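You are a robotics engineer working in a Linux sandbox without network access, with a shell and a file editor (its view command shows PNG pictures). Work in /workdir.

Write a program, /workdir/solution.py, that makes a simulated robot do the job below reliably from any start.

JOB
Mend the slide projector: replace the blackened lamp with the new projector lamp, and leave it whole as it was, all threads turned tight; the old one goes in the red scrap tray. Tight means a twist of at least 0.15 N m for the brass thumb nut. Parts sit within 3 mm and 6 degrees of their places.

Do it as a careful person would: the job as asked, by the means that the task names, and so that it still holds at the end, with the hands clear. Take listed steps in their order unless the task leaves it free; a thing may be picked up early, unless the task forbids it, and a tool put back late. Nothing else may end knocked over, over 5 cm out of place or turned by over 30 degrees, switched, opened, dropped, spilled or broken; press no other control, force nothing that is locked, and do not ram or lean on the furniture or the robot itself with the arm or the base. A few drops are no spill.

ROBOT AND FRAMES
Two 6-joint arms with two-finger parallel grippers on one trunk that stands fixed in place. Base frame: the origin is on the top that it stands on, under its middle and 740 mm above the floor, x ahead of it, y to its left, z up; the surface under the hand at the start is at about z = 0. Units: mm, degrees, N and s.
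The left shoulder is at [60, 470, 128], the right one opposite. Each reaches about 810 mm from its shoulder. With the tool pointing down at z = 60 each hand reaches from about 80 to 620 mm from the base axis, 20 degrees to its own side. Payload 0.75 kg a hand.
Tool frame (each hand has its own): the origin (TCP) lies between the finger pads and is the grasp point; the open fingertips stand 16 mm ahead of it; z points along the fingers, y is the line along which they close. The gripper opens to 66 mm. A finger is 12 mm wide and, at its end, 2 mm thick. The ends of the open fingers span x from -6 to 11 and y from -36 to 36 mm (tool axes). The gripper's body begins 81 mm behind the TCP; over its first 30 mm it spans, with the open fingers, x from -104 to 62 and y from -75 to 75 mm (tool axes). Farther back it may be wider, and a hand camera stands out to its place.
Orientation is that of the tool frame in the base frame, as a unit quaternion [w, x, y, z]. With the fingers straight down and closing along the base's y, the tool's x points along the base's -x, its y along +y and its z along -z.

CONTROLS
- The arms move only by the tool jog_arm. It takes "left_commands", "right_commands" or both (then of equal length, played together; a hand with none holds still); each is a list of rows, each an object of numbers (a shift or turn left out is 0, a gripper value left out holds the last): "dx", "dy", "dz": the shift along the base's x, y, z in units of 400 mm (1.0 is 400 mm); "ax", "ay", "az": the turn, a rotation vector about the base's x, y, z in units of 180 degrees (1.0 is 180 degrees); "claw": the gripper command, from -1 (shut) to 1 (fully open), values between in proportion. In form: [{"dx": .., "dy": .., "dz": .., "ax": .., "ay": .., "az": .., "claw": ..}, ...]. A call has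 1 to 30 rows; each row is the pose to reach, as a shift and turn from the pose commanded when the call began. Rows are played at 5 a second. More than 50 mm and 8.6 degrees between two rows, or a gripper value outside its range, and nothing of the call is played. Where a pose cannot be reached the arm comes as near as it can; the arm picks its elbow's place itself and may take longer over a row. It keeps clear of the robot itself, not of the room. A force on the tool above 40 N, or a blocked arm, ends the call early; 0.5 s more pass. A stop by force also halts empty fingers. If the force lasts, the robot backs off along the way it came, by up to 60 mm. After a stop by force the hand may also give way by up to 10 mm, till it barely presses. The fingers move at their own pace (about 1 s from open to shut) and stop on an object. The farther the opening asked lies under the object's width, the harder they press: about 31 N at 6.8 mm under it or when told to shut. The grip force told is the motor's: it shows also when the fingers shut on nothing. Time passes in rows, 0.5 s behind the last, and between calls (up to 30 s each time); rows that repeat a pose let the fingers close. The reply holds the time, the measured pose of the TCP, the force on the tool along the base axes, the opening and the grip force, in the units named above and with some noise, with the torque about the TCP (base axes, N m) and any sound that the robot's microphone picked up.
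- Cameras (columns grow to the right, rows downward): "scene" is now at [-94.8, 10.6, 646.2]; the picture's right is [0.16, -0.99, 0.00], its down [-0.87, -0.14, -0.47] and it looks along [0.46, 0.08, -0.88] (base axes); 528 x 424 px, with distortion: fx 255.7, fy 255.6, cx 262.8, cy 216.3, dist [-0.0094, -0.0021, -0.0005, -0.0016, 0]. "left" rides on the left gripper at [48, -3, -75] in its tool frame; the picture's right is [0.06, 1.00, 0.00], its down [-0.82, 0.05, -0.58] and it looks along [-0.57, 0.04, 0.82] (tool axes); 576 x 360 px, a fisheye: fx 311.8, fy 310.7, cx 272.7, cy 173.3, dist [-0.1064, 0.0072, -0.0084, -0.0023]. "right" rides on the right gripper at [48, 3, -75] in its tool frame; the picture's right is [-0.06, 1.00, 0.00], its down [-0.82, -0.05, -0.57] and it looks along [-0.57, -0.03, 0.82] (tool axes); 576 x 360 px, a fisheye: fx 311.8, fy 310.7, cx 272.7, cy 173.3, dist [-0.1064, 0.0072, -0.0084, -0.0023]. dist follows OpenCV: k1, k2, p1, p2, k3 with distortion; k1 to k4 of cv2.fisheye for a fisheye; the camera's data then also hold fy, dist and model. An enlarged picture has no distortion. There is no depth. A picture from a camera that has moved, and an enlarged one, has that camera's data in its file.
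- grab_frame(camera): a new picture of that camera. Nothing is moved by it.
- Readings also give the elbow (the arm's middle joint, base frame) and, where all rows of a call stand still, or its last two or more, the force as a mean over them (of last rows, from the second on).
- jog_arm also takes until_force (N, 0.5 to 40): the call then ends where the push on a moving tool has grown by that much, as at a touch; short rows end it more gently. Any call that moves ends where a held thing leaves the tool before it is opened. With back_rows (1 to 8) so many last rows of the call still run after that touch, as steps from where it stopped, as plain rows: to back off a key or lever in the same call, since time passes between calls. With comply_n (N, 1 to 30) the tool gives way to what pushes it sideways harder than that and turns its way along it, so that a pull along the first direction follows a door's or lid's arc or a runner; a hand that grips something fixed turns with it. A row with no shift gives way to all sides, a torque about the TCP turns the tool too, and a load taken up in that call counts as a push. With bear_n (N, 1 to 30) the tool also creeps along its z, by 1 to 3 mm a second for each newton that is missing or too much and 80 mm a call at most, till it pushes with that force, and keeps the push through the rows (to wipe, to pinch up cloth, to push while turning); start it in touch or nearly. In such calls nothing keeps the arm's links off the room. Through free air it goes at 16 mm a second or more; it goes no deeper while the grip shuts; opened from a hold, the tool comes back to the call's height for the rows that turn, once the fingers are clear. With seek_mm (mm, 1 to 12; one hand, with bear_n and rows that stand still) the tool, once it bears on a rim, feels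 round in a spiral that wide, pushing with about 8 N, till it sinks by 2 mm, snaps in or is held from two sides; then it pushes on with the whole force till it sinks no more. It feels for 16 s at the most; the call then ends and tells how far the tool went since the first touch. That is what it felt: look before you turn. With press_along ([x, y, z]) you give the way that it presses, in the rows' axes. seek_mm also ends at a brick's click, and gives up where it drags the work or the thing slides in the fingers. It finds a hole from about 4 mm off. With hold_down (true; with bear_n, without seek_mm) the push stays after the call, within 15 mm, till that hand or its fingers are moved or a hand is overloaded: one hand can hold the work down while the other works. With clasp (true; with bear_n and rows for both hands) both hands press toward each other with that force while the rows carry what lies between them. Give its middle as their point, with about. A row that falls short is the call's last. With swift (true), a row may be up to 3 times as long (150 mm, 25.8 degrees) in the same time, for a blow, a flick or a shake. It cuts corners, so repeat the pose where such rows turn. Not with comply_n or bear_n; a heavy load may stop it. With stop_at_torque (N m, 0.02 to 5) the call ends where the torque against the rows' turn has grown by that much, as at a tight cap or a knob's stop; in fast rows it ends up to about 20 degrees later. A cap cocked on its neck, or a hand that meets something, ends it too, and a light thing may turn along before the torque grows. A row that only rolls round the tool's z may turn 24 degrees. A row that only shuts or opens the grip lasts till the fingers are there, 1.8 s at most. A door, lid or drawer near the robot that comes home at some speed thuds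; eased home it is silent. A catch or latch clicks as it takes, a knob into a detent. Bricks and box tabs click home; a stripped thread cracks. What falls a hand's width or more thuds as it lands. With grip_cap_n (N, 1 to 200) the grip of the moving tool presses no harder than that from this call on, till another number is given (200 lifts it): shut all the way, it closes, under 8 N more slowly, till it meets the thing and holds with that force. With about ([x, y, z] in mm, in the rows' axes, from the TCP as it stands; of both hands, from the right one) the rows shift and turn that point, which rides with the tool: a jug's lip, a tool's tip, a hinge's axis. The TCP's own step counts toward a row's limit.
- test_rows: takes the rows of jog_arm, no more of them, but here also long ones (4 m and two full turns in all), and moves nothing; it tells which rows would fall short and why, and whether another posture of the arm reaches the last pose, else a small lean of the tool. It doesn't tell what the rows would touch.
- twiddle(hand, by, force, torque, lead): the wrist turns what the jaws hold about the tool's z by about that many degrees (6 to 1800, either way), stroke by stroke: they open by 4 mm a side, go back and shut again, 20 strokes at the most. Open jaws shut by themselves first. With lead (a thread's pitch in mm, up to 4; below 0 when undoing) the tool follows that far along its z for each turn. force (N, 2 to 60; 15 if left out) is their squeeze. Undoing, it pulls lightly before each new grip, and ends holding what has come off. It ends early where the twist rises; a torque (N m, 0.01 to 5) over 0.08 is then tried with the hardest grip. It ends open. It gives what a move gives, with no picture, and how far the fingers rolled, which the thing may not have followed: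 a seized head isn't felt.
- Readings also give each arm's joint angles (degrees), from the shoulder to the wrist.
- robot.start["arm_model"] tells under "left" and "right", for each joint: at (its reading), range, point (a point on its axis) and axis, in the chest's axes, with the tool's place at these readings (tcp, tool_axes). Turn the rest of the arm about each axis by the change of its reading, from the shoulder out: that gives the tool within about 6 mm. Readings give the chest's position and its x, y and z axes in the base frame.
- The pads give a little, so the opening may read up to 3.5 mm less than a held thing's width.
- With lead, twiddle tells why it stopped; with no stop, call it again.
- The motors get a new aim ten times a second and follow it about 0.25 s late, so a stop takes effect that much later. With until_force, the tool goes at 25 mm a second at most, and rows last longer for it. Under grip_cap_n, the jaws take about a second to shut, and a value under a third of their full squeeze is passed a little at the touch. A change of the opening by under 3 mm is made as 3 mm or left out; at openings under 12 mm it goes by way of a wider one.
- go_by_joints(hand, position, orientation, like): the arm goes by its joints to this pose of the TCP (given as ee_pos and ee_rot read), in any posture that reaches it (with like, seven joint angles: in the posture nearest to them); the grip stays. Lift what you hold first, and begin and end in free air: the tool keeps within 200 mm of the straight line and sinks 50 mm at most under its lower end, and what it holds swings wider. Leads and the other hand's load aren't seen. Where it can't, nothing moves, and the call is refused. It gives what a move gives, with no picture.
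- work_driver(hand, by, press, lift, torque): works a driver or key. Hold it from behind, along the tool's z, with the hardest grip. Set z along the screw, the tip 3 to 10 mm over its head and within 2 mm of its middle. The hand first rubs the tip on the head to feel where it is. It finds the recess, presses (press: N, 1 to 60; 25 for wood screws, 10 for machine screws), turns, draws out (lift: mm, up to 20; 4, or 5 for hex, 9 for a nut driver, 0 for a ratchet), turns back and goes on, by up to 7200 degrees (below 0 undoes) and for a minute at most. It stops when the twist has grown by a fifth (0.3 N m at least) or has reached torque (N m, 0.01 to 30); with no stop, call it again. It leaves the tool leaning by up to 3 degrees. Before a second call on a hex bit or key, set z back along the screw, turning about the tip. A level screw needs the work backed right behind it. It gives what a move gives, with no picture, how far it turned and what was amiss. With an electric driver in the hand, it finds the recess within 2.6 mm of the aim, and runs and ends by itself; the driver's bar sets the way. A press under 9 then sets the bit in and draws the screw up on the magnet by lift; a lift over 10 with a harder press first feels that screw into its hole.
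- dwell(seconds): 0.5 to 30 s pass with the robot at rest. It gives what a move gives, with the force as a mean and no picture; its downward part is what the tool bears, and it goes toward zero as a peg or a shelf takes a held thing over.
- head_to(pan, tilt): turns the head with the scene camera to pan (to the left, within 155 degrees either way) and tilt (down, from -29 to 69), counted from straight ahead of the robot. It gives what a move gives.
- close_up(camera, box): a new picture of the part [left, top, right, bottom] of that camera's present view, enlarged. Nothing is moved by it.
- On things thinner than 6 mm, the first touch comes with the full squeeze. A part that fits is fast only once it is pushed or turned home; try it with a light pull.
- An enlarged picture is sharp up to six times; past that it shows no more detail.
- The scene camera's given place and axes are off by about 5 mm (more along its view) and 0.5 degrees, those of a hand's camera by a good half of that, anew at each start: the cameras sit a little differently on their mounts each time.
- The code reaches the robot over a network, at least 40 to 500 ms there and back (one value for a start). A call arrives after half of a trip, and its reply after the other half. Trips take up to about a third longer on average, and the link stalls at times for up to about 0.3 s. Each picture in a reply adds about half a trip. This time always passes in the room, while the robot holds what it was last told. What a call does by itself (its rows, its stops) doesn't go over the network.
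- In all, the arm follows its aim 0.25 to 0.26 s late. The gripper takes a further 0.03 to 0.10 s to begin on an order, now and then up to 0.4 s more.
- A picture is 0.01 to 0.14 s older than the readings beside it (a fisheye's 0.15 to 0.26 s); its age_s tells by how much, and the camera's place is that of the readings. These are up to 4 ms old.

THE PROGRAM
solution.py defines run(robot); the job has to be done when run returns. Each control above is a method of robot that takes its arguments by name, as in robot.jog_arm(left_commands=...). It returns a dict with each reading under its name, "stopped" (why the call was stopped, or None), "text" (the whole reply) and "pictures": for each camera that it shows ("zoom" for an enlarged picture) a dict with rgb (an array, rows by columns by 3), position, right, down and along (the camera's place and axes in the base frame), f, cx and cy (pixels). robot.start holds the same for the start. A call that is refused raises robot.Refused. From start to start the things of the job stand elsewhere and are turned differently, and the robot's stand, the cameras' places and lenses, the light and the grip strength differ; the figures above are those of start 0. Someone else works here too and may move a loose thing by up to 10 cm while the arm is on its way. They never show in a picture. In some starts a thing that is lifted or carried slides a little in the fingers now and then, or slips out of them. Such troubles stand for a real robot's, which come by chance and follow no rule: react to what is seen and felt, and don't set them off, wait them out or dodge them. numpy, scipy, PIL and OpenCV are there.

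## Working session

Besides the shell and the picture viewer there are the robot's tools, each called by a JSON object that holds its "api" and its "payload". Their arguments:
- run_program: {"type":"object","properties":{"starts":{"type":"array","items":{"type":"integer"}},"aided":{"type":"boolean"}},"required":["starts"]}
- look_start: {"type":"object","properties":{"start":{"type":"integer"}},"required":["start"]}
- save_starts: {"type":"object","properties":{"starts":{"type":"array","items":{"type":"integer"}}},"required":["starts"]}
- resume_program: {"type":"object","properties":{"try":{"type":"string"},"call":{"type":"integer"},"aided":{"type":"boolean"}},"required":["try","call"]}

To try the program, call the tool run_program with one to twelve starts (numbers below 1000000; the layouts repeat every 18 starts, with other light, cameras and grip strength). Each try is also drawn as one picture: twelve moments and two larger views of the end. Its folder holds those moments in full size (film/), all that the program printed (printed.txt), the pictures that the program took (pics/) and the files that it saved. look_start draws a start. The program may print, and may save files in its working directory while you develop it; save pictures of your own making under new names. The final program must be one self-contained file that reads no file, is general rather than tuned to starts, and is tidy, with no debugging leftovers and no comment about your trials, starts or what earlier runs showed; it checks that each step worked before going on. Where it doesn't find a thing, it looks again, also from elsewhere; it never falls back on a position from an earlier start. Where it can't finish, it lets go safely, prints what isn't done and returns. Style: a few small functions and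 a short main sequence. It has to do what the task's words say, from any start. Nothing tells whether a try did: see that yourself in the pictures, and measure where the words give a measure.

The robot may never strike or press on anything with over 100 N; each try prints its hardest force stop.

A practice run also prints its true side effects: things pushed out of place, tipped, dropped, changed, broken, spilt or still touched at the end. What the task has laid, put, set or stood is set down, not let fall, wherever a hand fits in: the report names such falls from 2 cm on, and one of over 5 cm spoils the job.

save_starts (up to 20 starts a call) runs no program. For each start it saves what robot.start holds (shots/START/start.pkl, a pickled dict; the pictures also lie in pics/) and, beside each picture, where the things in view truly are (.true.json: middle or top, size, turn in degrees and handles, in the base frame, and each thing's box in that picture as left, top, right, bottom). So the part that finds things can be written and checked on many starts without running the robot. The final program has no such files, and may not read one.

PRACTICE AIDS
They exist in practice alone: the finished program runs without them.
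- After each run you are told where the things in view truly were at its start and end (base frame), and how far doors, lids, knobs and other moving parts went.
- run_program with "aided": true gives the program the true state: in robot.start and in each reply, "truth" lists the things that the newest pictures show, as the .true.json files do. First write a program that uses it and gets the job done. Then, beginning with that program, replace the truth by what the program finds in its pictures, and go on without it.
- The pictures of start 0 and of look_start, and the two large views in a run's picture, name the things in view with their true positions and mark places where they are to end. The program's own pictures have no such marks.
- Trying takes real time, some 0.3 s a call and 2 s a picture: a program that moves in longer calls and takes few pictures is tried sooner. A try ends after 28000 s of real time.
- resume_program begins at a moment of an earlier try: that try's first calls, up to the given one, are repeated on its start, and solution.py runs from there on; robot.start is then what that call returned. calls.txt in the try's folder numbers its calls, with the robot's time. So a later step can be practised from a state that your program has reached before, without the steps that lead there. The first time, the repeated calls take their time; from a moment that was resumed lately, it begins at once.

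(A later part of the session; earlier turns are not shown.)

```bash
cd /workdir && cat src/h_handle.py
```

```text
# ---------------------------------------------------------------- taking and putting

GAP = 14        # how much wider than a thing the jaws open
CLEAR = 186     # the height at which a part is clear of the projector's posts


def turned(holds, angles):
    """The holds on a round thing, turned about its axis."""
    return [Hold(spin(2, a) @ hold.T, hold.width) for hold in holds for a in angles]


def by_top(thing):
    """Whether a thing is held along its axis."""
    return thing.T[2, 2] < -0.8


def square(thing):
    """Count a held round thing's turn anew, so that it is held as by the first of its holds."""
    if not thing.period:
        tool, hold = inv(thing.T), (thing.holds if by_top(thing) else thing.side_holds)[0].T
        axis = 1 if by_top(thing) else 2
        thing.T = thing.T @ spin(2, bearing(tool[:, axis]) - bearing(hold[:, axis]))


def best_hold(bench, arm, thing, holds, lift, at=None, other=None):
    """The first hold with room, and the postures at it and 26 and 60 mm before it."""
    def rate(hold):
        tool = (thing.now() if at is None else at) @ hold.T
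        if arm.postures([tool, raised(tool, lift)]) is not None:
            return rate_path(bench, arm, [backed(tool, d) for d in (0, 26, 60)], hold.width + GAP, [thing], other)
    return choose(holds, rate, 'take the ' + thing.name, 0 if thing.on or thing.upright() else 4)


def holds_for(thing):
    """The ways to take a thing as it stands or lies."""
    if thing.upright():
        return turned(thing.holds, (0, 45, -45) if thing.on is None and not thing.period else (0,))
    up = thing.now()[2]
    return turned(thing.side_holds, bearing(-up) + np.array([0, 10, -10]) if up[2] > -0.8 else range(0, 360, 30))


def measure(bench, arm, thing, doubt):
    """Tells whether the hand's camera sees the thing about where it is thought to be."""
    if thing.on is bench.projector:
        bench.sight(arm, thing)
        return True
    if thing is bench.new and bench.board.T is not None and norm(bench.board.middle() - thing.middle()) < 90:
        bench.look(arm, bench.board, doubt)
    return bench.look(arm, thing, doubt) > SURE


def grip(bench, arm, thing, holds=None, lift=30):
    """Come up to a thing, looking at it on the way, and close the jaws on it."""
    far = 2
    for _ in range(6):
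        hold, qs = best_hold(bench, arm, thing, holds or holds_for(thing), lift)
        before = thing.now()
        arm.jaws(hold.width + GAP)
        reach(bench, arm, backed(before @ hold.T, (0, 26, 60)[far]), qs[far])
        if not measure(bench, arm, thing, 7. if far == 2 else 2.):
            if thing.on is not None:
                raise Trouble('the %s is not to be seen' % thing.name)
            find(bench, thing, arm)
            far = 2
        elif far == 1 and norm(thing.middle() - apply(before, thing.centre)) < 5:
            break
        else:
            far = 1 if norm(thing.middle() - apply(before, thing.centre)) < 25 else 2
    else:
        raise Trouble('the %s does not keep still' % thing.name)
    tool = thing.now() @ hold.T
    arm.settle(backed(tool, 26), 1.)
    if arm.feel(tool, tool[:3, 2], 4, step=9) > 3:
        raise Trouble('the fingers met something at the ' + thing.name)
    arm.settle(tool, 1., tries=2)
    arm.grasp(thing, hold.width)
    square(thing)


def pick(bench, arm, thing):
    lift = CLEAR - thing.seat[2, 3] if thing.on is bench.projector else 30
    grip(bench, arm, thing, lift=lift)
    lift_out(bench, arm, lift)


def lift_out(bench, arm, lift):
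    tool = arm.now()
    arm.go(raised(tool, 9), 3)
    arm.settle(raised(tool, 9), 1., tries=3)
    arm.go(raised(tool, lift), 8)
    if arm.now()[2, 3] < tool[2, 3] + lift - 8:
        raise Trouble('the %s does not come free' % arm.held.name)
    bench.look(arm, arm.held, 1.)


def let_go(arm, onto):
    thing = arm.release(onto)
    arm.jaws(arm.span + GAP)
    arm.go(backed(arm.now(), 40), 12)
    return thing


def best_place(bench, arm, thing, in_hand, places):
    """The first place with room, and the postures at it and over it."""
    def rate(place):
        tool = place @ inv(in_hand)
        down = rate_path(bench, arm, [tool, raised(tool, 45)], skip=[thing], width=arm.span if arm.held else 32)
        if down and down[0] > -4:
            away = rate_path(bench, arm, [tool, backed(tool, 60)], (arm.span if arm.held else 32) + GAP, [thing])
            return away and (min(down[0], away[0]), down[1])
    return choose(places, rate, 'put the %s down' % thing.name)


def put(bench, arm, places, beyond=16):
    """Set what the arm holds down at the first of the places that has room."""
    thing = arm.held
    place, qs = best_place(bench, arm, thing, thing.T, places)
    swing(bench, arm, qs[-1])
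    bench.look(arm, thing, 1.)
    tool = place @ inv(thing.T)
    arm.go(raised(tool, 14), 10)
    arm.adapt()
    arm.feel(tool, -UP, 3, beyond)
    arm.go(raised(arm.now(), -0.5))
    let_go(arm, None)
    if not thing.upright():
        thing.T = thing.resting(thing.middle(), bearing(thing.T[:, 2]), thing.rests[-1])


def check(bench, arm, thing, doubt):
    """Measure a thing on the table; search for it if it is not about where it should be."""
    if bench.look(arm, thing, doubt) < SURE:
        find(bench, thing, arm)


def parking(bench, arm, near, others=()):
    """Poses for the held thing on the bare table, clear of everything, the nearest first; the others must reach them too."""
    thing = arm.held
    rest = np.eye(4) if thing.T[2, 2] < -0.5 else thing.rests[-1]
    cells = np.argwhere(bench.bare[::2, ::2] > np.sort(thing.size)[1] / 2 + 8) * 2 * CELL + CORNER
    out = np.array([np.linalg.norm(cells - a.chain.shoulder[:2], axis=1) for a in (arm, *others)])
    cost = np.linalg.norm(cells - near[:2], axis=1) + 3 * np.maximum(out.max(0) - 440, 0) + 3 * np.maximum(240 - out[0], 0)
    shapes = bench.obstacles(arm) + bench.reserved
    cost += 4 * np.maximum(np.sort(thing.size)[1] / 2 + 60 - bench.clearance(np.c_[cells, np.full(len(cells), 5)], shapes), 0)
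    yaw = bearing(thing.now()[:, 1]) - 90 - bearing(thing.middle() - arm.chain.shoulder)
    for cell in cells[np.argsort(cost)][np.sort(cost) < 900]:
        for turn in (0, 45, -45, 90, -90, 135, -135, 180):
            place = thing.resting(cell, yaw + turn + bearing(cell - arm.chain.shoulder[:2]), rest)
            room = bench.clearance(apply(place, thing.skin), shapes).min()
            if room > 22:
                yield place
            elif room < 8:
                break


def park(bench, arm, shared=False):
    """Set the held thing down near the projector or, if shared, where both arms reach it."""
    thing = arm.held
    put(bench, arm, parking(bench, arm, np.array([300, 0]), bench.arms) if shared else parking(bench, arm, bench.projector.now()[:3, 3]))
    check(bench, arm, thing, 4.)


def hand_over(bench, giver, holds):
    """Pass a round thing to the other arm; one of the two holds it by its top, the other by its side."""
    thing, taker = giver.held, bench.other(giver)
    top_turns, side_turns = np.array([0, 180, 90, -90, 45, -45, 135, -135]) - 70, (0, 25, -25)
    upper, turns, holds = (giver, top_turns, turned(holds, side_turns)) if by_top(thing) else (taker, side_turns, turned(holds, top_turns))

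    def rate(at):
        for turn in turns:
            tool = at @ spin(2, turn) @ inv(thing.T)
            mine = rate_path(bench, giver, [backed(tool, 40), tool], other=[])
            if mine and mine[0] > 10:
                try:
                    hold, qs = best_hold(bench, taker, thing, holds, 0, at, giver.shapes(mine[1][-1]))
                except Trouble:
                    continue
                return bench.room(giver, mine[1], giver.span + GAP, [thing], taker.shapes(qs[0], hold.width)), mine[1]

    spots = [np.array(p, float) for p in product((260, 330, 190), (0, 70, -70), (290, 340))]
    meetings = [flat(*p, bearing(upper.chain.shoulder - p)) @ spin(1, lean) @ pose(-50 * UP) for lean in (45, 30, 60) for p in spots]
    rest(bench, taker)
    at, qs = choose(meetings, rate, 'pass the %s on' % thing.name)
    swing(bench, giver, qs[-1])
    bench.look(giver, thing, 1.)
    thing.T = thing.T @ spin(2, bearing((inv(thing.now()) @ at)[:, 0]))
    grip(bench, taker, thing, holds, 0)
    giver.held = None
    giver.jaws(giver.span + GAP)
    giver.go(backed(giver.now(), 45), 12)
    rest(bench, giver)
    bench.look(taker, thing, 1.)


def can_take(bench, arm, thing):
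    try:
        return best_hold(bench, arm, thing, holds_for(thing), 30, other=[])
    except Trouble:
        return None


def pick_up(bench, arm, thing):
    """Take a thing from the table: with this arm if it can, else with the other."""
    arm = arm if can_take(bench, arm, thing) else bench.other(arm)
    rest(bench, bench.other(arm))
    pick(bench, arm, thing)


def fetch(bench, thing):
    """Get a thing from the table into the main arm's hand, held by its top. The lamp is passed on; others are stood up first."""
    main, helper = bench.main, bench.other(bench.main)
    for _ in range(10):
        if thing.on is main and by_top(thing):
            return
        if thing.on is helper and thing is bench.new and apply(inv(thing.T), TIPS)[2] < 49:
            hand_over(bench, helper, thing.holds[:1])
        elif thing.on is not None:
            park(bench, thing.on, shared=True)
        else:
            pick_up(bench, helper if thing is bench.new else main, thing)
    raise Trouble('the %s does not get into the hand' % thing.name)


def tray_places(bench, lamp, in_hand, leans):
    """Poses of a lamp that touches the tray's floor, its top raised by one of these angles and the jaws level."""
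    for lean, yaw, turn in product(leans, sorted(range(0, 360, 15), key=lambda a: abs(wrap(a, 180))), (90, 270)):
        T = spin(2, yaw) @ spin(1, 90 - lean) @ spin(2, turn - bearing(in_hand[1]))
        peg = -40 * unit(T[:3, 2] * (1, 1, 0))
        yield bench.tray.now() @ pose(peg + (3 - apply(T, lamp.corners)[:, 2].min()) * UP) @ T


LEANS = (25, 33, 41)


def reserve(bench):
    """Keep the room free that the hands will need at the tray and at the new lamp."""
    arm, in_hand, qs = bench.main, inv(bench.old.holds[0].T), []
    with suppress(Trouble):
        qs.append((arm, best_place(bench, arm, bench.old, in_hand, tray_places(bench, bench.old, in_hand, LEANS))[1]))
    qs += [(arm, taken[1]) for arm in bench.arms for taken in [can_take(bench, arm, bench.new)] if taken]
    bench.reserved = [shape for arm, some in qs for q in some[::len(some) - 1] for shape in arm.shapes(q)[:4]]


def scrap(bench, arm):
    """Lay the held lamp in the tray, leaning if it is held by its top, and look where it comes to rest."""
    lamp, tray = arm.held, bench.tray
    rest(bench, bench.other(arm))
    peer(bench, arm, tray.middle(), 230)
    check(bench, arm, tray, 8.)
    put(bench, arm, tray_places(bench, lamp, lamp.T, LEANS if by_top(lamp) else (0,)), 6)
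    peer(bench, arm, tray.middle(), 230)
    check(bench, arm, tray, 8.)
    check(bench, arm, lamp, 14.)


def in_tray(bench, thing):
    return thing.on is None and np.all(np.abs(apply(inv(bench.tray.now()), thing.middle())) < (55, 40, 40))


# ---------------------------------------------------------------- fitting parts

SEARCH = [(0, 0), (0, 0), (1.5, 0), (-1.5, 0), (0, 1.5), (0, -1.5)]


def seat_pose(bench, part, turn, height=0.):
    """The tool's pose when the part in its hand is so high over its seat."""
    return raised(bench.projector.now(), height) @ part.seat @ spin(2, turn) @ inv(part.T)


def lower_in(bench, arm, turns):
    """Bring the held part over its seat, and down through all that it must fit. Returns its turn."""
    part = arm.held
    heights = np.linspace(0, CLEAR - part.seat[2, 3], 3)
    turn, qs = choose(turns, lambda a: rate_path(bench, arm, [seat_pose(bench, part, a, h) for h in heights], None, [part]),
                      'fit the ' + part.name)
    swing(bench, arm, qs[-1])
    bench.look(arm, part, 1.)
    for mouth in part.mouths:
        lead = apply(part.T, (0, 0, 0))
        for x, y in SEARCH:
            aim = lambda height: pose((x, y, 0)) @ seat_pose(bench, part, turn, height)
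            arm.go(aim(mouth + 6), 6)
            arm.adapt()
            bench.sight(arm)
            arm.settle(aim(mouth + 3), 0.7, lead)
            if arm.feel(aim(mouth - 4), -UP, 3.5, 2, 3) < 1.5:
                break
        else:
            raise Trouble('the %s does not go in' % part.name)
    return turn


def snap_in(arm):
    for _ in range(12):
        if arm.snapped:
            return
        arm.press(2.5)
    raise Trouble('the lamp does not snap in')


def seat(bench, arm):
    part = arm.held
    jaws = bearing(part.T[1])
    turn = lower_in(bench, arm, [0] if part.period else [bearing(hold.T[:, 1]) - jaws for hold in part.holds[:4]])
    arm.go(seat_pose(bench, part, turn, 5), 5)
    arm.feel(seat_pose(bench, part, turn), -UP, 4, 6)
    if part is bench.new:
        snap_in(arm)
    arm.go(raised(arm.now(), -0.5))
    let_go(arm, bench.projector)
    if part is bench.new:
        part.T = part.seat


def misfit(bench, arm, part):
    """By the camera: how far a part is off its seat, in mm and degrees."""
    bench.sight(arm, part)
    off = gap(part.seat, part.T)
    far = (apply(part.T, part.centre) - apply(part.seat, part.centre)) * (1, 1, 0.3 if part is bench.new else 1)
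    return norm(far), norm(off[3:] * (1, 1, part.period > 0))


# ---------------------------------------------------------------- thumb nuts

NUT_GAP = 33        # the jaws' opening over a nut; the hood's handle is near
TIGHT = 0.15        # N m


def strokes(bench, arm, nut):
    """The ends of the widest turn that the wrist has room for over a nut, as turns of the nut's hold."""
    tool = bench.projector.now() @ nut.seat
    hold, q = choose(nut.holds, lambda h: (lambda q: None if q is None else (0, q))(arm.posture(tool @ h.T)), 'turn a nut')
    angles = np.arange(-160, 161, 10)
    rooms = bench.rooms(arm, [np.r_[q[:5], a] for a in angles], NUT_GAP, [nut, bench.hood])
    label, _ = ndimage.label(rooms > np.clip(rooms.max() - 2, -5, 0))
    run = angles[label == 1 + np.argmax(np.bincount(label, minlength=2)[1:])]
    if len(run) < 7:
        raise Trouble('there is no room to turn a nut')
    return [Hold(hold.T @ spin(2, q[5] - a), hold.width) for a in run[[0, -1]]], float(run[-1] - run[0])


def onto_nut(bench, arm, nut, hold):
    arm.jaws(NUT_GAP)
    above = backed(nut.now() @ hold.T, 30)
    reach(bench, arm, above, arm.posture(above))
    bench.sight(arm, nut)
    nut.T = raised(nut.seat, max(nut.T[2, 3] - nut.seat[2, 3], 0))
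    tool = nut.now() @ hold.T
    arm.settle(backed(tool, 22), 1.)
    if arm.feel(tool, -UP, 4, step=8) > 3:
        raise Trouble('the fingers met something at a nut')


def spin_nut(arm, nut, by, **options):
    """Shut the jaws on a nut and turn it, following its thread of 1 mm. Tells whether a twist stopped the turn."""
    start = arm.q[5]
    stopped = arm.roll(by, by / 360, 0, **options)
    if arm.width < 15:
        lose(nut)
    nut.T = raised(nut.seat, max(nut.T[2, 3] - nut.seat[2, 3] + (arm.q[5] - start) / 360, 0))
    return stopped


def unscrew(bench, arm, nut):
    (hold, _), sweep = strokes(bench, arm, nut)
    onto_nut(bench, arm, nut, hold)
    for _ in range(int(14 * 360 / sweep)):
        arm.settle(nut.now() @ hold.T, 1., (0, 0, 0), 3)
        spin_nut(arm, nut, -sweep, grip_cap_n=nut.squeeze)
        if nut.T[2, 3] > nut.seat[2, 3] + 6:
            tool, aim = arm.now(), arm.aim
            arm.go(raised(tool, 4))
            if arm.now()[2, 3] > tool[2, 3] + 2:
                nut.T = raised(nut.T, arm.now()[2, 3] - tool[2, 3])
                arm.grasp(nut, hold.width)
                square(nut)
                return lift_out(bench, arm, 25)
            arm.rows([gap(arm.aim, aim)])
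        arm.roll(sweep, 0, NUT_GAP)
    raise Trouble('a thumb nut does not come off')


def screw_on(bench, arm, nut):
    (_, hold), sweep = strokes(bench, arm, nut)
    if nut.on is arm:
        turn = lower_in(bench, arm, [bearing(hold.T[:, 1]) - bearing(nut.T[1])])
        arm.feel(seat_pose(bench, nut, turn), -UP, 2, 0, 1.5)
        arm.release(bench.projector)
    else:
        onto_nut(bench, arm, nut, hold)
    start, down, twists = arm.q[5], False, np.zeros(0)
    for _ in range(int(14 * 360 / sweep) + 6):
        if down:
            twists = np.r_[twists, tighten(arm, min(sweep, 90))]
            if twists[-1] > 1.75 * TIGHT or np.sum(twists > 1.2 * TIGHT) > 2:
                return arm.go(backed(arm.now(), 35), 12)
            down = twists[-1] > 0.6 * TIGHT
        else:
            down = spin_nut(arm, nut, sweep, grip_cap_n=12, stop_at_torque=0.06)
        arm.roll(arm.q[5] - start, 0, NUT_GAP)
        arm.settle(nut.now() @ hold.T, 1., (0, 0, 0), 3)
    raise Trouble('a thumb nut does not get tight')


def tighten(arm, most, step=5):
    """With the hardest grip, turn on till the nut is well tight or the fingers slip. Returns the twist, less the wrist's friction."""
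    idle = np.mean([arm.twist(step) for _ in range(3)])
    arm.jaws(0, grip_cap_n=200)
    arm.jaws(0)
    felt, start = [0, 0], arm.now()
    for _ in range(int(most / step) - 3):
        felt.append(arm.twist(step) - idle)
        if np.mean(felt[-3:]) > 1.85 * TIGHT or norm(gap(start, arm.now())[:2]) > 3:
            break
    arm.jaws(NUT_GAP)
    return np.convolve(felt, np.ones(3) / 3).max()
```

```bash
cd /workdir && cat src/d_shapes.py src/e_arm.py
```

```text
# ---------------------------------------------------------------- the things
# The projector's frame has its origin on the table under the lamp, with x toward the lens.
# Every other thing has its origin in the middle of its underside.

Hold = namedtuple('Hold', 'T width')        # the tool's pose in a thing's frame, and what the jaws then span
DOWN = np.diag([-1., 1, -1, 1])             # a tool that points down
TIPS = np.array([2.5, 0, 15.8])             # the middle between the fingertips


class Shape:
    """Pieces to be seen, and boxes (low corner, high corner) to keep clear of."""

    def __init__(self, pieces, boxes=None):
        self.pieces = pieces
        self.boxes = np.array(boxes or bounds(pieces), float)
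        self.skin = np.vstack([skin(*b) for b in self.boxes])
        low, high = self.skin.min(0), self.skin.max(0)
        self.centre, self.size = (low + high) / 2, high - low

    def distance(self, pts):
        far = np.linalg.norm(np.maximum(np.abs(pts - self.centre) - self.size / 2, 0), axis=1)
        near = pts[far < 40, None]
        out = np.maximum(self.boxes[:, 0] - near, near - self.boxes[:, 1])
        far[far < 40] = (np.linalg.norm(np.maximum(out, 0), axis=2) + np.minimum(out.max(2), 0)).min(1)
        return far


class Thing(Shape):
    """T is its pose on what it is `on`: an arm, the projector, or None for the table.

    period: the turn after which it looks the same (0 if round); rests: how it can lie about;
    seat: its place on the projector; mouths: heights over the seat at which it meets something that it must fit."""

    def __init__(self, name, pieces, tint, period, rests=(np.eye(4),), boxes=None,
                 seat=None, mouths=(), holds=(), side_holds=(), squeeze=20, weight=0.):
        super().__init__(pieces, boxes)
        self.name, self.tint, self.period, self.rests = name, tint, period, rests
        self.seat, self.mouths, self.holds, self.side_holds = seat, mouths, holds, side_holds
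        self.squeeze, self.weight = squeeze, weight
        self.corners = np.vstack([s.pts for s in pieces])
        self.on, self.T, self.lost = None, None, False

    def now(self):
        return self.T if self.on is None else self.on.now() @ self.T

    def put_at(self, T, on):
        self.on, self.T = on, T if on is None else inv(on.now()) @ T

    def middle(self):
        return apply(self.now(), self.centre)

    def resting(self, place, yaw, rest):
        """Its pose on the table with its middle over that place."""
        return flat(*place[:2], 0, yaw) @ pose(-apply(rest, self.centre) * (1, 1, 0)) @ rest

    def upright(self):
        return self.now()[2, 2] > 0.8


def bounds(pieces):
    return [(s.pts.min(0), s.pts.max(0)) for s in pieces if isinstance(s, Solid)]


def skin(low, high, step=16):
    """Points on a box."""
    grid = np.stack(np.meshgrid(*[np.linspace(a, b, int((b - a) / step) + 2) for a, b in zip(low, high)]), -1).reshape(-1, 3)
    return grid[(np.isclose(grid, low) | np.isclose(grid, high)).any(1)]


def blocks(*spans):
    return Shape([box(*s) for s in spans])


def from_above(depth, width, yaws, tilts=(0,), tips=TIPS):
    """Holds with the fingertips down to this height of the thing."""
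    return [Hold(flat(0, 0, depth + abs(tilt) / 12, yaw) @ DOWN @ spin(1, tilt) @ pose(-tips), width)
            for tilt in tilts for yaw in yaws]


def from_side(places, past, tilts):
    """Holds across a round thing at (height, width), the fingertips so far past its axis, the tool tilted toward its top."""
    return [Hold(flat(0, 0, height) @ spin(1, 90 + tilt) @ spin(2, flip) @ pose(p * UP - TIPS), width)
            for p in past for height, width in places for tilt in tilts for flip in (180, 0)]


def tipped(angle, height):
    return pose(height * UP) @ spin(1, angle)


def rounded(x, y, r, z):
    corners = np.repeat([(1, 1, 0), (-1, 1, 0), (-1, -1, 0), (1, -1, 0)], 4, 0)
    return corners * (x - r, y - r, 0) + ring(r, z, n=16)


def make_projector():
    body = [box((-58.8, 190.8), (-58.8, 58.8), (0, 34), 4, tint='dark'), box((59, 72), (-45, 45), (30, 125), 2.5),
            box((72, 116), (-36, 36), (26, 120), 7.7, tint='teal'), box((62.2, 68), (-74.8, 74.8), (64, 111.7)),
            lathe([(27, 110), (27, 146.2)], (0, 84), 'x', tint='teal'), lathe([(24, 140), (24, 168)], (0, 84), 'x'),
            lathe([(25, 167), (25, 186)], (0, 84), 'x', tint='dark')]
    posts = [lathe(profile, (0, y), n=16) for y in (-38, 38)
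             for profile in ([(5.5, 34), (5.5, 139)], [(2.9, 139), (2.9, 173.5), (2.3, 174.4)])]
    socket = [lathe([(19, 34), (19, 46)]), Mark(ring(6.3, 44), UP)]
    return Thing('projector', body + posts + socket, 'teal', 360)


def make_nut(y):
    pieces = [lathe([(11.7, 19.5), (11.7, 31)], tint='brass'), lathe([(6.5, 0), (6.5, 19.6)], tint='brass')]
    return Thing('thumb nut', pieces, 'brass', 0, (np.eye(4), tipped(180, 31), tipped(90, 11.7), tipped(75, 6.5)),
                 seat=flat(0, y, 162), mouths=(12.4,), holds=from_above(13, 23.4, (0, 90, 180, 270), tips=TIPS * UP),
                 side_holds=from_side([(25, 23.4)], (6,), (45, 38)) + from_side([(10, 13)], (4,), (-45, -38)))


def make_hood():
    pieces = [box((-47, 47), (-53, 53), (0, 128), tint='teal'), box((-28, 28), (-12, 12), (127, 145.3), 3, tint='dark')]
    tilts = (0, -12, 12, -22, 22, -32, 32)
    return Thing('hood', pieces, 'teal', 180, seat=flat(0, 0, 34), mouths=(107, 15), squeeze=200, weight=1.,
                 holds=from_above(129, 24, (0, 180), tilts) + from_above(129, 56, (90, 270), tilts[1:]))


def make_baffle():
    slots = [Mark([(-30, y - 0.9, 1.5), (30, y - 0.9, 1.5), (30, y + 0.9, 1.5), (-30, y + 0.9, 1.5)], UP)
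             for y in (-26, -20, -14, 14, 20, 26)]
    pieces = [box((-41, 41), (-47, 47), (0, 1.5), tint='copper'), box((-18, 18), (-6, 6), (0, 17), 2)] + slots
    return Thing('heat baffle', pieces, 'copper', 180, seat=flat(0, 0, 139), mouths=(35.4,), squeeze=200,
                 holds=from_above(2.7, 12, (0, 180), (0, -12, 12)))


def make_chimney():
    pieces = [lathe([(23, 0), (23, 26.3)]), Mark(ring(20, 26.3), UP), lathe([(22.3, 26.5), (22.3, 73)], hides=False, shows=False),
              lathe([(22.9, 73), (22.9, 96.5), (22.5, 100.5)], sharp=50), Mark(ring(5.8, 100.5), UP),
              lathe([(22, 99), (22, 100)], tint='steel', shows=False)]
    return Thing('chimney', pieces, 'steel', 0, (np.eye(4), tipped(180, 100.5), tipped(90, 23)),
                 seat=flat(0, 0, 34), mouths=(84, 12), holds=from_above(80, 45.5, (70, 110, 250, 290), (0, -12, 12)),
                 side_holds=from_side([(66, 45)], (8,), (45, 38)) + from_side([(36, 45)], (8,), (-45, -38)))


def make_lamp(name, dome):
    pieces = [lathe([(3.9, 0), (5.9, 2.8), (5.9, 11.5)], n=16), lathe([(14.4, 11.5), (14.4, 27.7)], tint='brass'),
              lathe([(14.4, 27.7), (16, 32), (16, 73)], hides=dome == 'dark'),
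              lathe([(16, 73), (15.2, 80), (10.8, 85), (1, 87.5)], tint=dome)]
    return Thing(name, pieces, 'brass' if dome == 'dark' else dome, 0, (tipped(90, 18),), seat=flat(0, 0, 35), mouths=(11,), squeeze=28,
                 holds=from_above(65, 32, (70, 110, 250, 290)),
                 side_holds=from_side([(38, 32), (20, 28.8), (45, 32), (56, 32), (67, 32)], (8, 4), (0, -20, 20)))


def make_tray():
    pieces = [Solid(np.vstack([rounded(64, 49, 9, 0), rounded(65, 50, 9, 29.5)]), 'red', sharp=100, hides=False),
              Mark(rounded(62, 47, 6, 30), UP)]
    walls = [((-65, -50, 0), (-62, 50, 30)), ((62, -50, 0), (65, 50, 30)), ((-65, -50, 0), (65, -47, 30)), ((-65, 47, 0), (65, 50, 30))]
    return Thing('scrap tray', pieces, 'red', 180, boxes=walls + [((-65, -50, 0), (65, 50, 3))])


def make_board():
    pieces = [box((-55, 55), (-45, 45), (0, 7.6), tint='wood'), box((-15, 15), (-7, 23), (7.6, 20.8), tint='wood'),
              Mark(ring(6.7, 20.8, (0, 8)), UP)]
    return Thing('lamp board', pieces, 'wood', 360)


# ---------------------------------------------------------------- the robot's own shape

def make_finger(side):
    """A finger in the tool's frame, with the jaws shut; it is seen a little too thick, so that it hides its own edges."""
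    z = np.r_[np.linspace(15.8, -50, 9), -78]
    x0, x1, y0, y1 = (np.interp(-z, (-15.8, 50), ends) for ends in ((-0.9, -24.7), (8.7, 24.1), (0, 6.5), (1.8, 23.1)))
    corners = np.array([[(x, side * y, h) for x in (a, b) for y in (c, d)] for a, b, c, d, h in zip(x0, x1, y0, y1, z)])
    finger = Shape([Solid(np.vstack([corners[[0, -2, -1]].reshape(-1, 3) + d for d in product((-1, 1), (-0.8, 0.8), (0.6,))]))],
                   [(corners[i:i + 2].min((0, 1)), corners[i:i + 2].max((0, 1))) for i in range(9)])
    finger.skin = np.vstack([corners, (corners[:, :2] + corners[:, 2:]).repeat(2, 1) / 2]).reshape(-1, 3)
    finger.exact = [Solid(corners[[0, -2]].reshape(-1, 3), sharp=100)]
    return finger


FINGERS = {side: make_finger(side) for side in (-1, 1)}
HAND = blocks(((-22, 24), (-75, 75), (-112, -78)), ((-28, 28), (-32, 32), (-230, -105)),
              ((-106, -20), (-24, 24), (-142, -92)), ((20, 62), (-10, 10), (-100, -70)))
FOREARM, UPPER_ARM = blocks(((-35, 35), (-35, 35), (-30, 320))), blocks(((-40, 40), (-35, 35), (165, 330)))
POLE = Shape([Solid([(x - z * 0.3, y, z) for x in (-26, 26) for y in (-26, 26) for z in (0, 520)]), box((-48, 48), (-48, 48), (0, 20))],
             [((-48, -48, 0), (48, 48, 20))] + [((-50 - z * 0.3, -26, z), (26 - z * 0.3, 26, z + 80)) for z in range(0, 640, 80)])
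FOOT = blocks(((-105, 105), (-45, 45), (-128, -103)), ((-75, 75), (-100, 100), (-128, -103)),
              ((-60, 60), (-60, 60), (-128, 60)), ((-210, -50), (-50, 50), (-128, -45)))
FOOT = Shape(FOOT.pieces, [*FOOT.boxes, ((-76, -76, -128), (76, 76, 62)), ((-100, -100, -128), (100, 100, -30))])    # the arms keep off


# ---------------------------------------------------------------- what is believed, the head and the arms

class Trouble(Exception):
    """A step did not work."""


def lose(thing):
    thing.lost = True
    raise Trouble('the %s is not where it should be' % thing.name)


class Belief:
    """A Gaussian over named groups of numbers, improved by measurements."""

    def __init__(self, **spreads):
        ends = np.cumsum([len(s) for s in spreads.values()])
        self.part = {k: np.arange(e - len(s), e) for (k, s), e in zip(spreads.items(), ends)}
        self.x, self.cov = np.zeros(ends[-1]), np.diag(np.concatenate(list(spreads.values())) ** 2.)

    def __getitem__(self, name):
        return self.x[self.part[name]]

    def slopes(self, names, f, x):
        at = lambda y: f(*[y[self.part[n]] for n in names])
        value = at(x)
        J = np.zeros((len(value), len(x)))
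        for i in np.concatenate([self.part[n] for n in names]):
            J[:, i] = (at(x + 0.01 * (np.arange(len(x)) == i)) - value) / 0.01
        return value, J

    def learn(self, sightings):
        """Each sighting is (names, f, covariance), where f(the named groups) should be zero."""
        x = self.x
        noise = block_diag(*[s[2] for s in sightings])
        for _ in range(3):
            parts = [self.slopes(names, f, x) for names, f, _ in sightings]
            miss, J = np.concatenate([p[0] for p in parts]), np.vstack([p[1] for p in parts])
            gain = np.linalg.solve(J @ self.cov @ J.T + noise, J @ self.cov).T
            x = self.x - gain @ (miss + J @ (self.x - x))
        self.x, self.cov = x, self.cov - gain @ J @ self.cov
        self.cov = (self.cov + self.cov.T) / 2

    def loosen(self, name, spread):
        self.cov[self.part[name], self.part[name]] += np.asarray(spread, float) ** 2


def enlarged(robot, camera, lens, T, point, radius):
    """A close picture of a ball round the point, from a camera at T."""
    q = apply(inv(T), point)
    uv = np.clip(lens.pixels(q), 30, (lens.w - 30, lens.h - 30))
    half = max(np.arctan2(radius, norm(q)) * lens.f[0], 30)
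    frame = np.clip(np.r_[uv - half, uv + half], 0, (lens.w, lens.h) * 2)
    return View(robot.close_up(camera=camera, box=frame.tolist())['pictures']['zoom'])


class Head:
    """The scene camera. A view's pose(x) is the camera's true pose if its group of the belief is x."""
    side, held, spread = 'head', None, np.array([4, 4, 6, 0.4, 0.4, 0.4])

    def __init__(self, robot, belief):
        self.robot, self.belief, self.lens = robot, belief, View(robot.start['pictures']['scene'])

    def placed(self, view):
        within = inv(self.lens.T) @ view.T
        view.pose = lambda x: self.lens.T @ nudge(x) @ within
        view.T = view.pose(self.belief['head'])
        return view

    def wide(self):
        return self.placed(View(self.robot.grab_frame(camera='scene')['pictures']['scene']))

    def picture(self, point, radius):
        return self.placed(enlarged(self.robot, 'scene', self.lens, self.lens.T @ nudge(self.belief['head']), point, radius))


class Lag:
    """How far each joint comes to rest behind its aim, learned as the arm moves.

    It is a sum of a constant, the sag under the arm's weight and under a load, and a friction that grows with the weight."""

    def __init__(self, chain):
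        self.chain = chain
        self.gains = np.array([[0, 0, 0, 0.3, 0], [0, 0.6, 0.3, 0.35, 0.15], [0, 0.6, 0.3, 0.35, 0.15]] + [[0, 0.6, 0.6, 0.1, 0]] * 3)
        self.cov = np.array([np.diag([0.2, 0.4, 0.2, 0.15, 0.1]) ** 2] * 6)

    def terms(self, q, load, sign):
        lever, sign = self.chain.rises(q) / np.radians(300), np.broadcast_to(sign, 6)
        return np.column_stack([np.ones(6), lever, lever * load, sign, sign * np.abs(lever)])

    def __call__(self, q, load, sign):
        return (self.terms(q, load, sign) * self.gains).sum(1)

    def learn(self, q, load, sign, lag):
        terms, miss = self.terms(q, load, sign), np.clip(lag - self(q, load, sign), -1, 1)
        for j in np.nonzero(sign)[0]:
            self.cov[j] += np.diag([0.06, 0, 0, 0.02, 0]) ** 2
            pull = self.cov[j] @ terms[j]
            gain = pull / (terms[j] @ pull + 0.13 ** 2)
            self.gains[j] += gain * miss[j]
            self.cov[j] -= np.outer(gain, pull)


class Arm:
    """One arm. Poses given to it and told by it are true ones: readings corrected by the belief."""
    # Joint zeros, joint scales, sag, sag under a load, the arm's foot, the camera's mount.
    spread = np.r_[1.5, 1.5, 1.5, 3, 3, 3, [0.4] * 6, [0.5] * 6, [0.3] * 6, [2] * 3, [0.3] * 3, [3] * 3, [0.25] * 3]

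    def __init__(self, robot, side, belief):
        self.robot, self.side, self.belief = robot, side, belief
        self.chain = Chain(robot.start, side)
        self.lag, self.slid = Lag(self.chain), np.zeros(6)
        self.held, self.span, self.snapped, self.barred = None, 0., False, []
        self.take_in(robot.start)
        self.lens = View(robot.start['pictures'][side])
        self.mount, self.aim = inv(self.read) @ self.lens.T, self.read

    # -- where it is

    def take_in(self, reply):
        s = self.side
        w, x, y, z = reply[s + '_ee_rot']
        self.width, self.torque = reply[s + '_gripper_width'], np.array(reply[s + '_ft_torque'])
        self.q = np.array(reply[s + '_joint angles'])[self.chain.real] * self.chain.sense
        self.set_reading(pose(reply[s + '_ee_pos'], Rotation.from_quat([x, y, z, w]).as_matrix()))

    def set_reading(self, T):
        self.read, self.q = T, self.chain.near(T, self.q)

    def load(self):
        return self.held.weight if self.held else 0.

    def links(self, q, x=None, load=None):
        """The true poses of tool, upper arm and forearm at the read joint angles q."""
        x = self.belief[self.side] if x is None else x
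        bend = (x[12:18] + x[18:24] * (self.load() if load is None else load)) * self.chain.rises(q) / np.radians(300)
        q = q + x[:6] + x[6:12] * np.sin(np.radians(q - (60, 0, 90, 0, 90, 0))) + bend
        return nudge(x[24:30]) @ np.array(self.chain.links(q))

    def now(self):
        return self.links(self.q)[0]

    def camera(self, x=None):
        """The camera's true pose in the tool's frame."""
        return self.mount @ nudge((self.belief[self.side] if x is None else x)[30:])

    def shapes(self, q=None, width=None):
        """Its fingers, hand and links with their poses."""
        tool, upper, fore = self.links(self.q if q is None else q)
        half = (self.width if width is None else width) / 2
        return [(FINGERS[s], tool @ pose((0, s * half, 0))) for s in FINGERS] + [(HAND, tool), (FOREARM, fore), (UPPER_ARM, upper)]

    def joints_for(self, goal, q):
        """The joint angles, near q, to be read when the tool truly is at goal; None if out of reach."""
        for _ in range(3):
            q = self.chain.solve(moved(self.chain.tool(q), gap(self.links(q)[0], goal)), q)
            if q is None:
                return None
        return q

    def posture(self, goal, near=None):
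        """Joint angles for goal that leave some room to the joints' ends and to the wrist's dead point, or None."""
        q = min(self.chain.postures(goal), key=lambda q: abs(q[3]), default=None) if near is None else near
        q = None if q is None else self.joints_for(goal, q)
        roomy = q is not None and np.all(np.abs(q - self.chain.range.T).min(0) > (8, 2, 6, 8, 1.5, 8)) and abs(q[4]) > 14
        roomy = roomy and all(np.abs(q - bad).max() > 12 for bad in self.barred)
        return q if roomy and (near is None or np.abs(q - near).max() < 70) else None

    def postures(self, goals):
        """The same for poses that the tool passes one after the other; None unless it reaches all."""
        qs = []
        for goal in goals:
            qs.append(self.posture(goal, qs[-1] if qs else None))
            if qs[-1] is None:
                return None
        return np.array(qs)

    # -- moving

    def call(self, name, aim, **arguments):
        """A move to a new commanded pose. Tells whether a twist that was asked for has ended it."""
        reply = getattr(self.robot, name)(**arguments)
        self.take_in(reply)
        self.snapped, stopped = 'snap' in reply['text'], reply['stopped']
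        self.aim = self.chain.tool(self.q + self.lag(self.q, self.load(), 0)) if stopped else aim
        if self.held and self.width < self.span - 5:
            lose(self.release(None))
        if stopped and 'stop_at_torque' not in arguments:
            raise Trouble('the %s arm was stopped: %s' % (self.side, stopped))
        return bool(stopped)

    def aimed(self):
        """The joint angles of the commanded pose."""
        return self.chain.near(self.aim, self.q)

    def rows(self, steps, width=None, **options):
        """Play shifts and turns of the commanded pose; the jaws get their order with the first."""
        rows = [dict(zip(('dx', 'dy', 'dz', 'ax', 'ay', 'az'), np.r_[s[:3] / 400, s[3:] / 180].tolist())) for s in steps]
        if width is not None:
            rows[0]['claw'] = float(np.clip(width / 33 - 1, -1, 1))
        return self.call('jog_arm', moved(self.aim, steps[-1]), **{self.side + '_commands': rows}, **options)

    def jaws(self, width, **options):
        self.rows([np.zeros(6)], width, **options)

    def go(self, goal, pace=25.):
        """Straight to goal, `pace` mm a row, allowing for the joints' friction."""
        start, end = self.q, self.joints_for(goal, self.q)
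        if end is None or np.abs(end - start).max() > 100:
            raise Trouble('the %s arm does not reach' % self.side)
        self.slid = np.sign(end - start) * (np.abs(end - start) > 0.06)
        back, ahead, wanted = (self.lag(end, self.load(), sign) for sign in (-1, 1, self.slid))
        lead = np.where(self.slid, wanted, np.clip(self.aimed() - start, back, np.maximum(ahead, back)))
        way = gap(self.aim, self.chain.tool(end + lead))
        n = int(np.clip(np.ceil(max(norm(way[:3]) / pace, norm(way[3:]) / 6)), 1, 30))
        slack = gap(self.aim, self.chain.tool(start + lead)) * (n > 1) * (norm(self.aimed() - start - lead) < 3)
        self.rows([slack + (way - slack) * (i + 1) / n for i in range(n)])

    def adapt(self):
        """After a move through free air: learn how far the joints that were to move trail their aim."""
        self.lag.learn(self.q, self.load(), self.slid, self.aimed() - self.q)

    def settle(self, goal, within=0.6, point=TIPS, tries=5):
        """Go on correcting till that point of the tool is within so many mm of its place."""
        for _ in range(tries):
            if norm((apply(self.now(), point) - apply(goal, point)) @ goal[:3, :3] * (1, 1, 0.4)) < within:
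                break
            self.go(goal)
            self.adapt()

    def feel(self, goal, way, give, beyond=0., step=2.5):
        """Step along `way` to goal and beyond, till something keeps the tool `give` mm behind. Returns how far goal still is."""
        short = lambda: (goal - self.now())[:3, 3] @ way
        aim = short()
        while short() - aim < give and aim > -beyond:
            aim = max(aim - step, -beyond)
            self.go(pose(-aim * way) @ goal, step)
            if self.snapped:
                break
        return short()

    def press(self, force):
        """Bear down by so many more newtons; each soft joint takes its share, so that the tool does not tilt."""
        give = -0.0143 * force * self.chain.rises(self.q)
        self.rows([gap(self.aim, self.chain.tool(self.aimed() + give))] * 2)

    def swing(self, end):
        """To these joint angles, all joints moving evenly; piece by piece where the robot refuses the whole way."""
        first, middle, last = self.chain.tool(np.linspace(self.q, end, 3))[:, :3, 3]
        try:
            if norm(middle - (first + last) / 2) < 150:
                return self.by_joints(end)
        except self.robot.Refused:
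            if np.abs(end - self.q).max() < 25:
                self.go(self.links(end)[0], 15)
                if np.abs(end - self.q).max() > 4:
                    raise Trouble('the %s arm is in its own way' % self.side)
                return
        self.swing((self.q + end) / 2)
        self.swing(end)

    def by_joints(self, end):
        self.slid = np.where(np.abs(end - self.q) > 1, np.sign(end - self.q), 0)
        end = np.clip(end + self.lag(end, self.load(), self.slid), *(self.chain.range + (0.3, -0.3)).T)
        aim = self.chain.tool(end)
        x, y, z, w = Rotation.from_matrix(aim[:3, :3]).as_quat()
        self.call('go_by_joints', aim, hand=self.side, position=aim[:3, 3].tolist(), orientation=[w, x, y, z],
                  like=np.insert(end * self.chain.sense, 2, 0).tolist())
        self.adapt()

    def roll(self, by, ahead, width, **options):
        """Set the jaws, then turn the wrist about the tool's z and go so far along it."""
        n, z = int(abs(by) / 23) + 1, self.aim[:3, 2]
        return self.rows([np.r_[z * ahead, z * by] * i / n for i in range(n + 1)], width, **options)

    def twist(self, by):
        """Turn the wrist on a little and rest. Returns the torque against the turn."""
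        z = self.aim[:3, 2]
        self.rows([np.r_[0, 0, 0, z * by]] * 4)
        return -self.torque @ z

    # -- holding

    def grasp(self, thing, width):
        self.jaws(0, grip_cap_n=thing.squeeze)
        self.jaws(0)
        if not width - 5 < self.width < width + 3:
            self.jaws(width + 14)
            raise Trouble('the fingers missed the %s' % thing.name)
        self.held, self.span = thing, self.width
        thing.put_at(thing.now(), self)

    def release(self, onto):
        thing, self.held = self.held, None
        thing.put_at(thing.now(), onto)
        return thing

    # -- its camera

    def placed(self, view):
        """A view's pose(x) is the camera's true pose if the arm's group of the belief is x."""
        self.set_reading(view.T @ inv(self.mount))
        q, load = self.q, self.load()
        view.pose = lambda x: self.links(q, x, load)[0] @ self.camera(x)
        view.T = view.pose(self.belief[self.side])
        return view

    def wide(self):
        return self.placed(View(self.robot.grab_frame(camera=self.side)['pictures'][self.side]))

    def picture(self, point, radius):
        return self.placed(enlarged(self.robot, self.side, self.lens, self.now() @ self.camera(), point, radius))
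```

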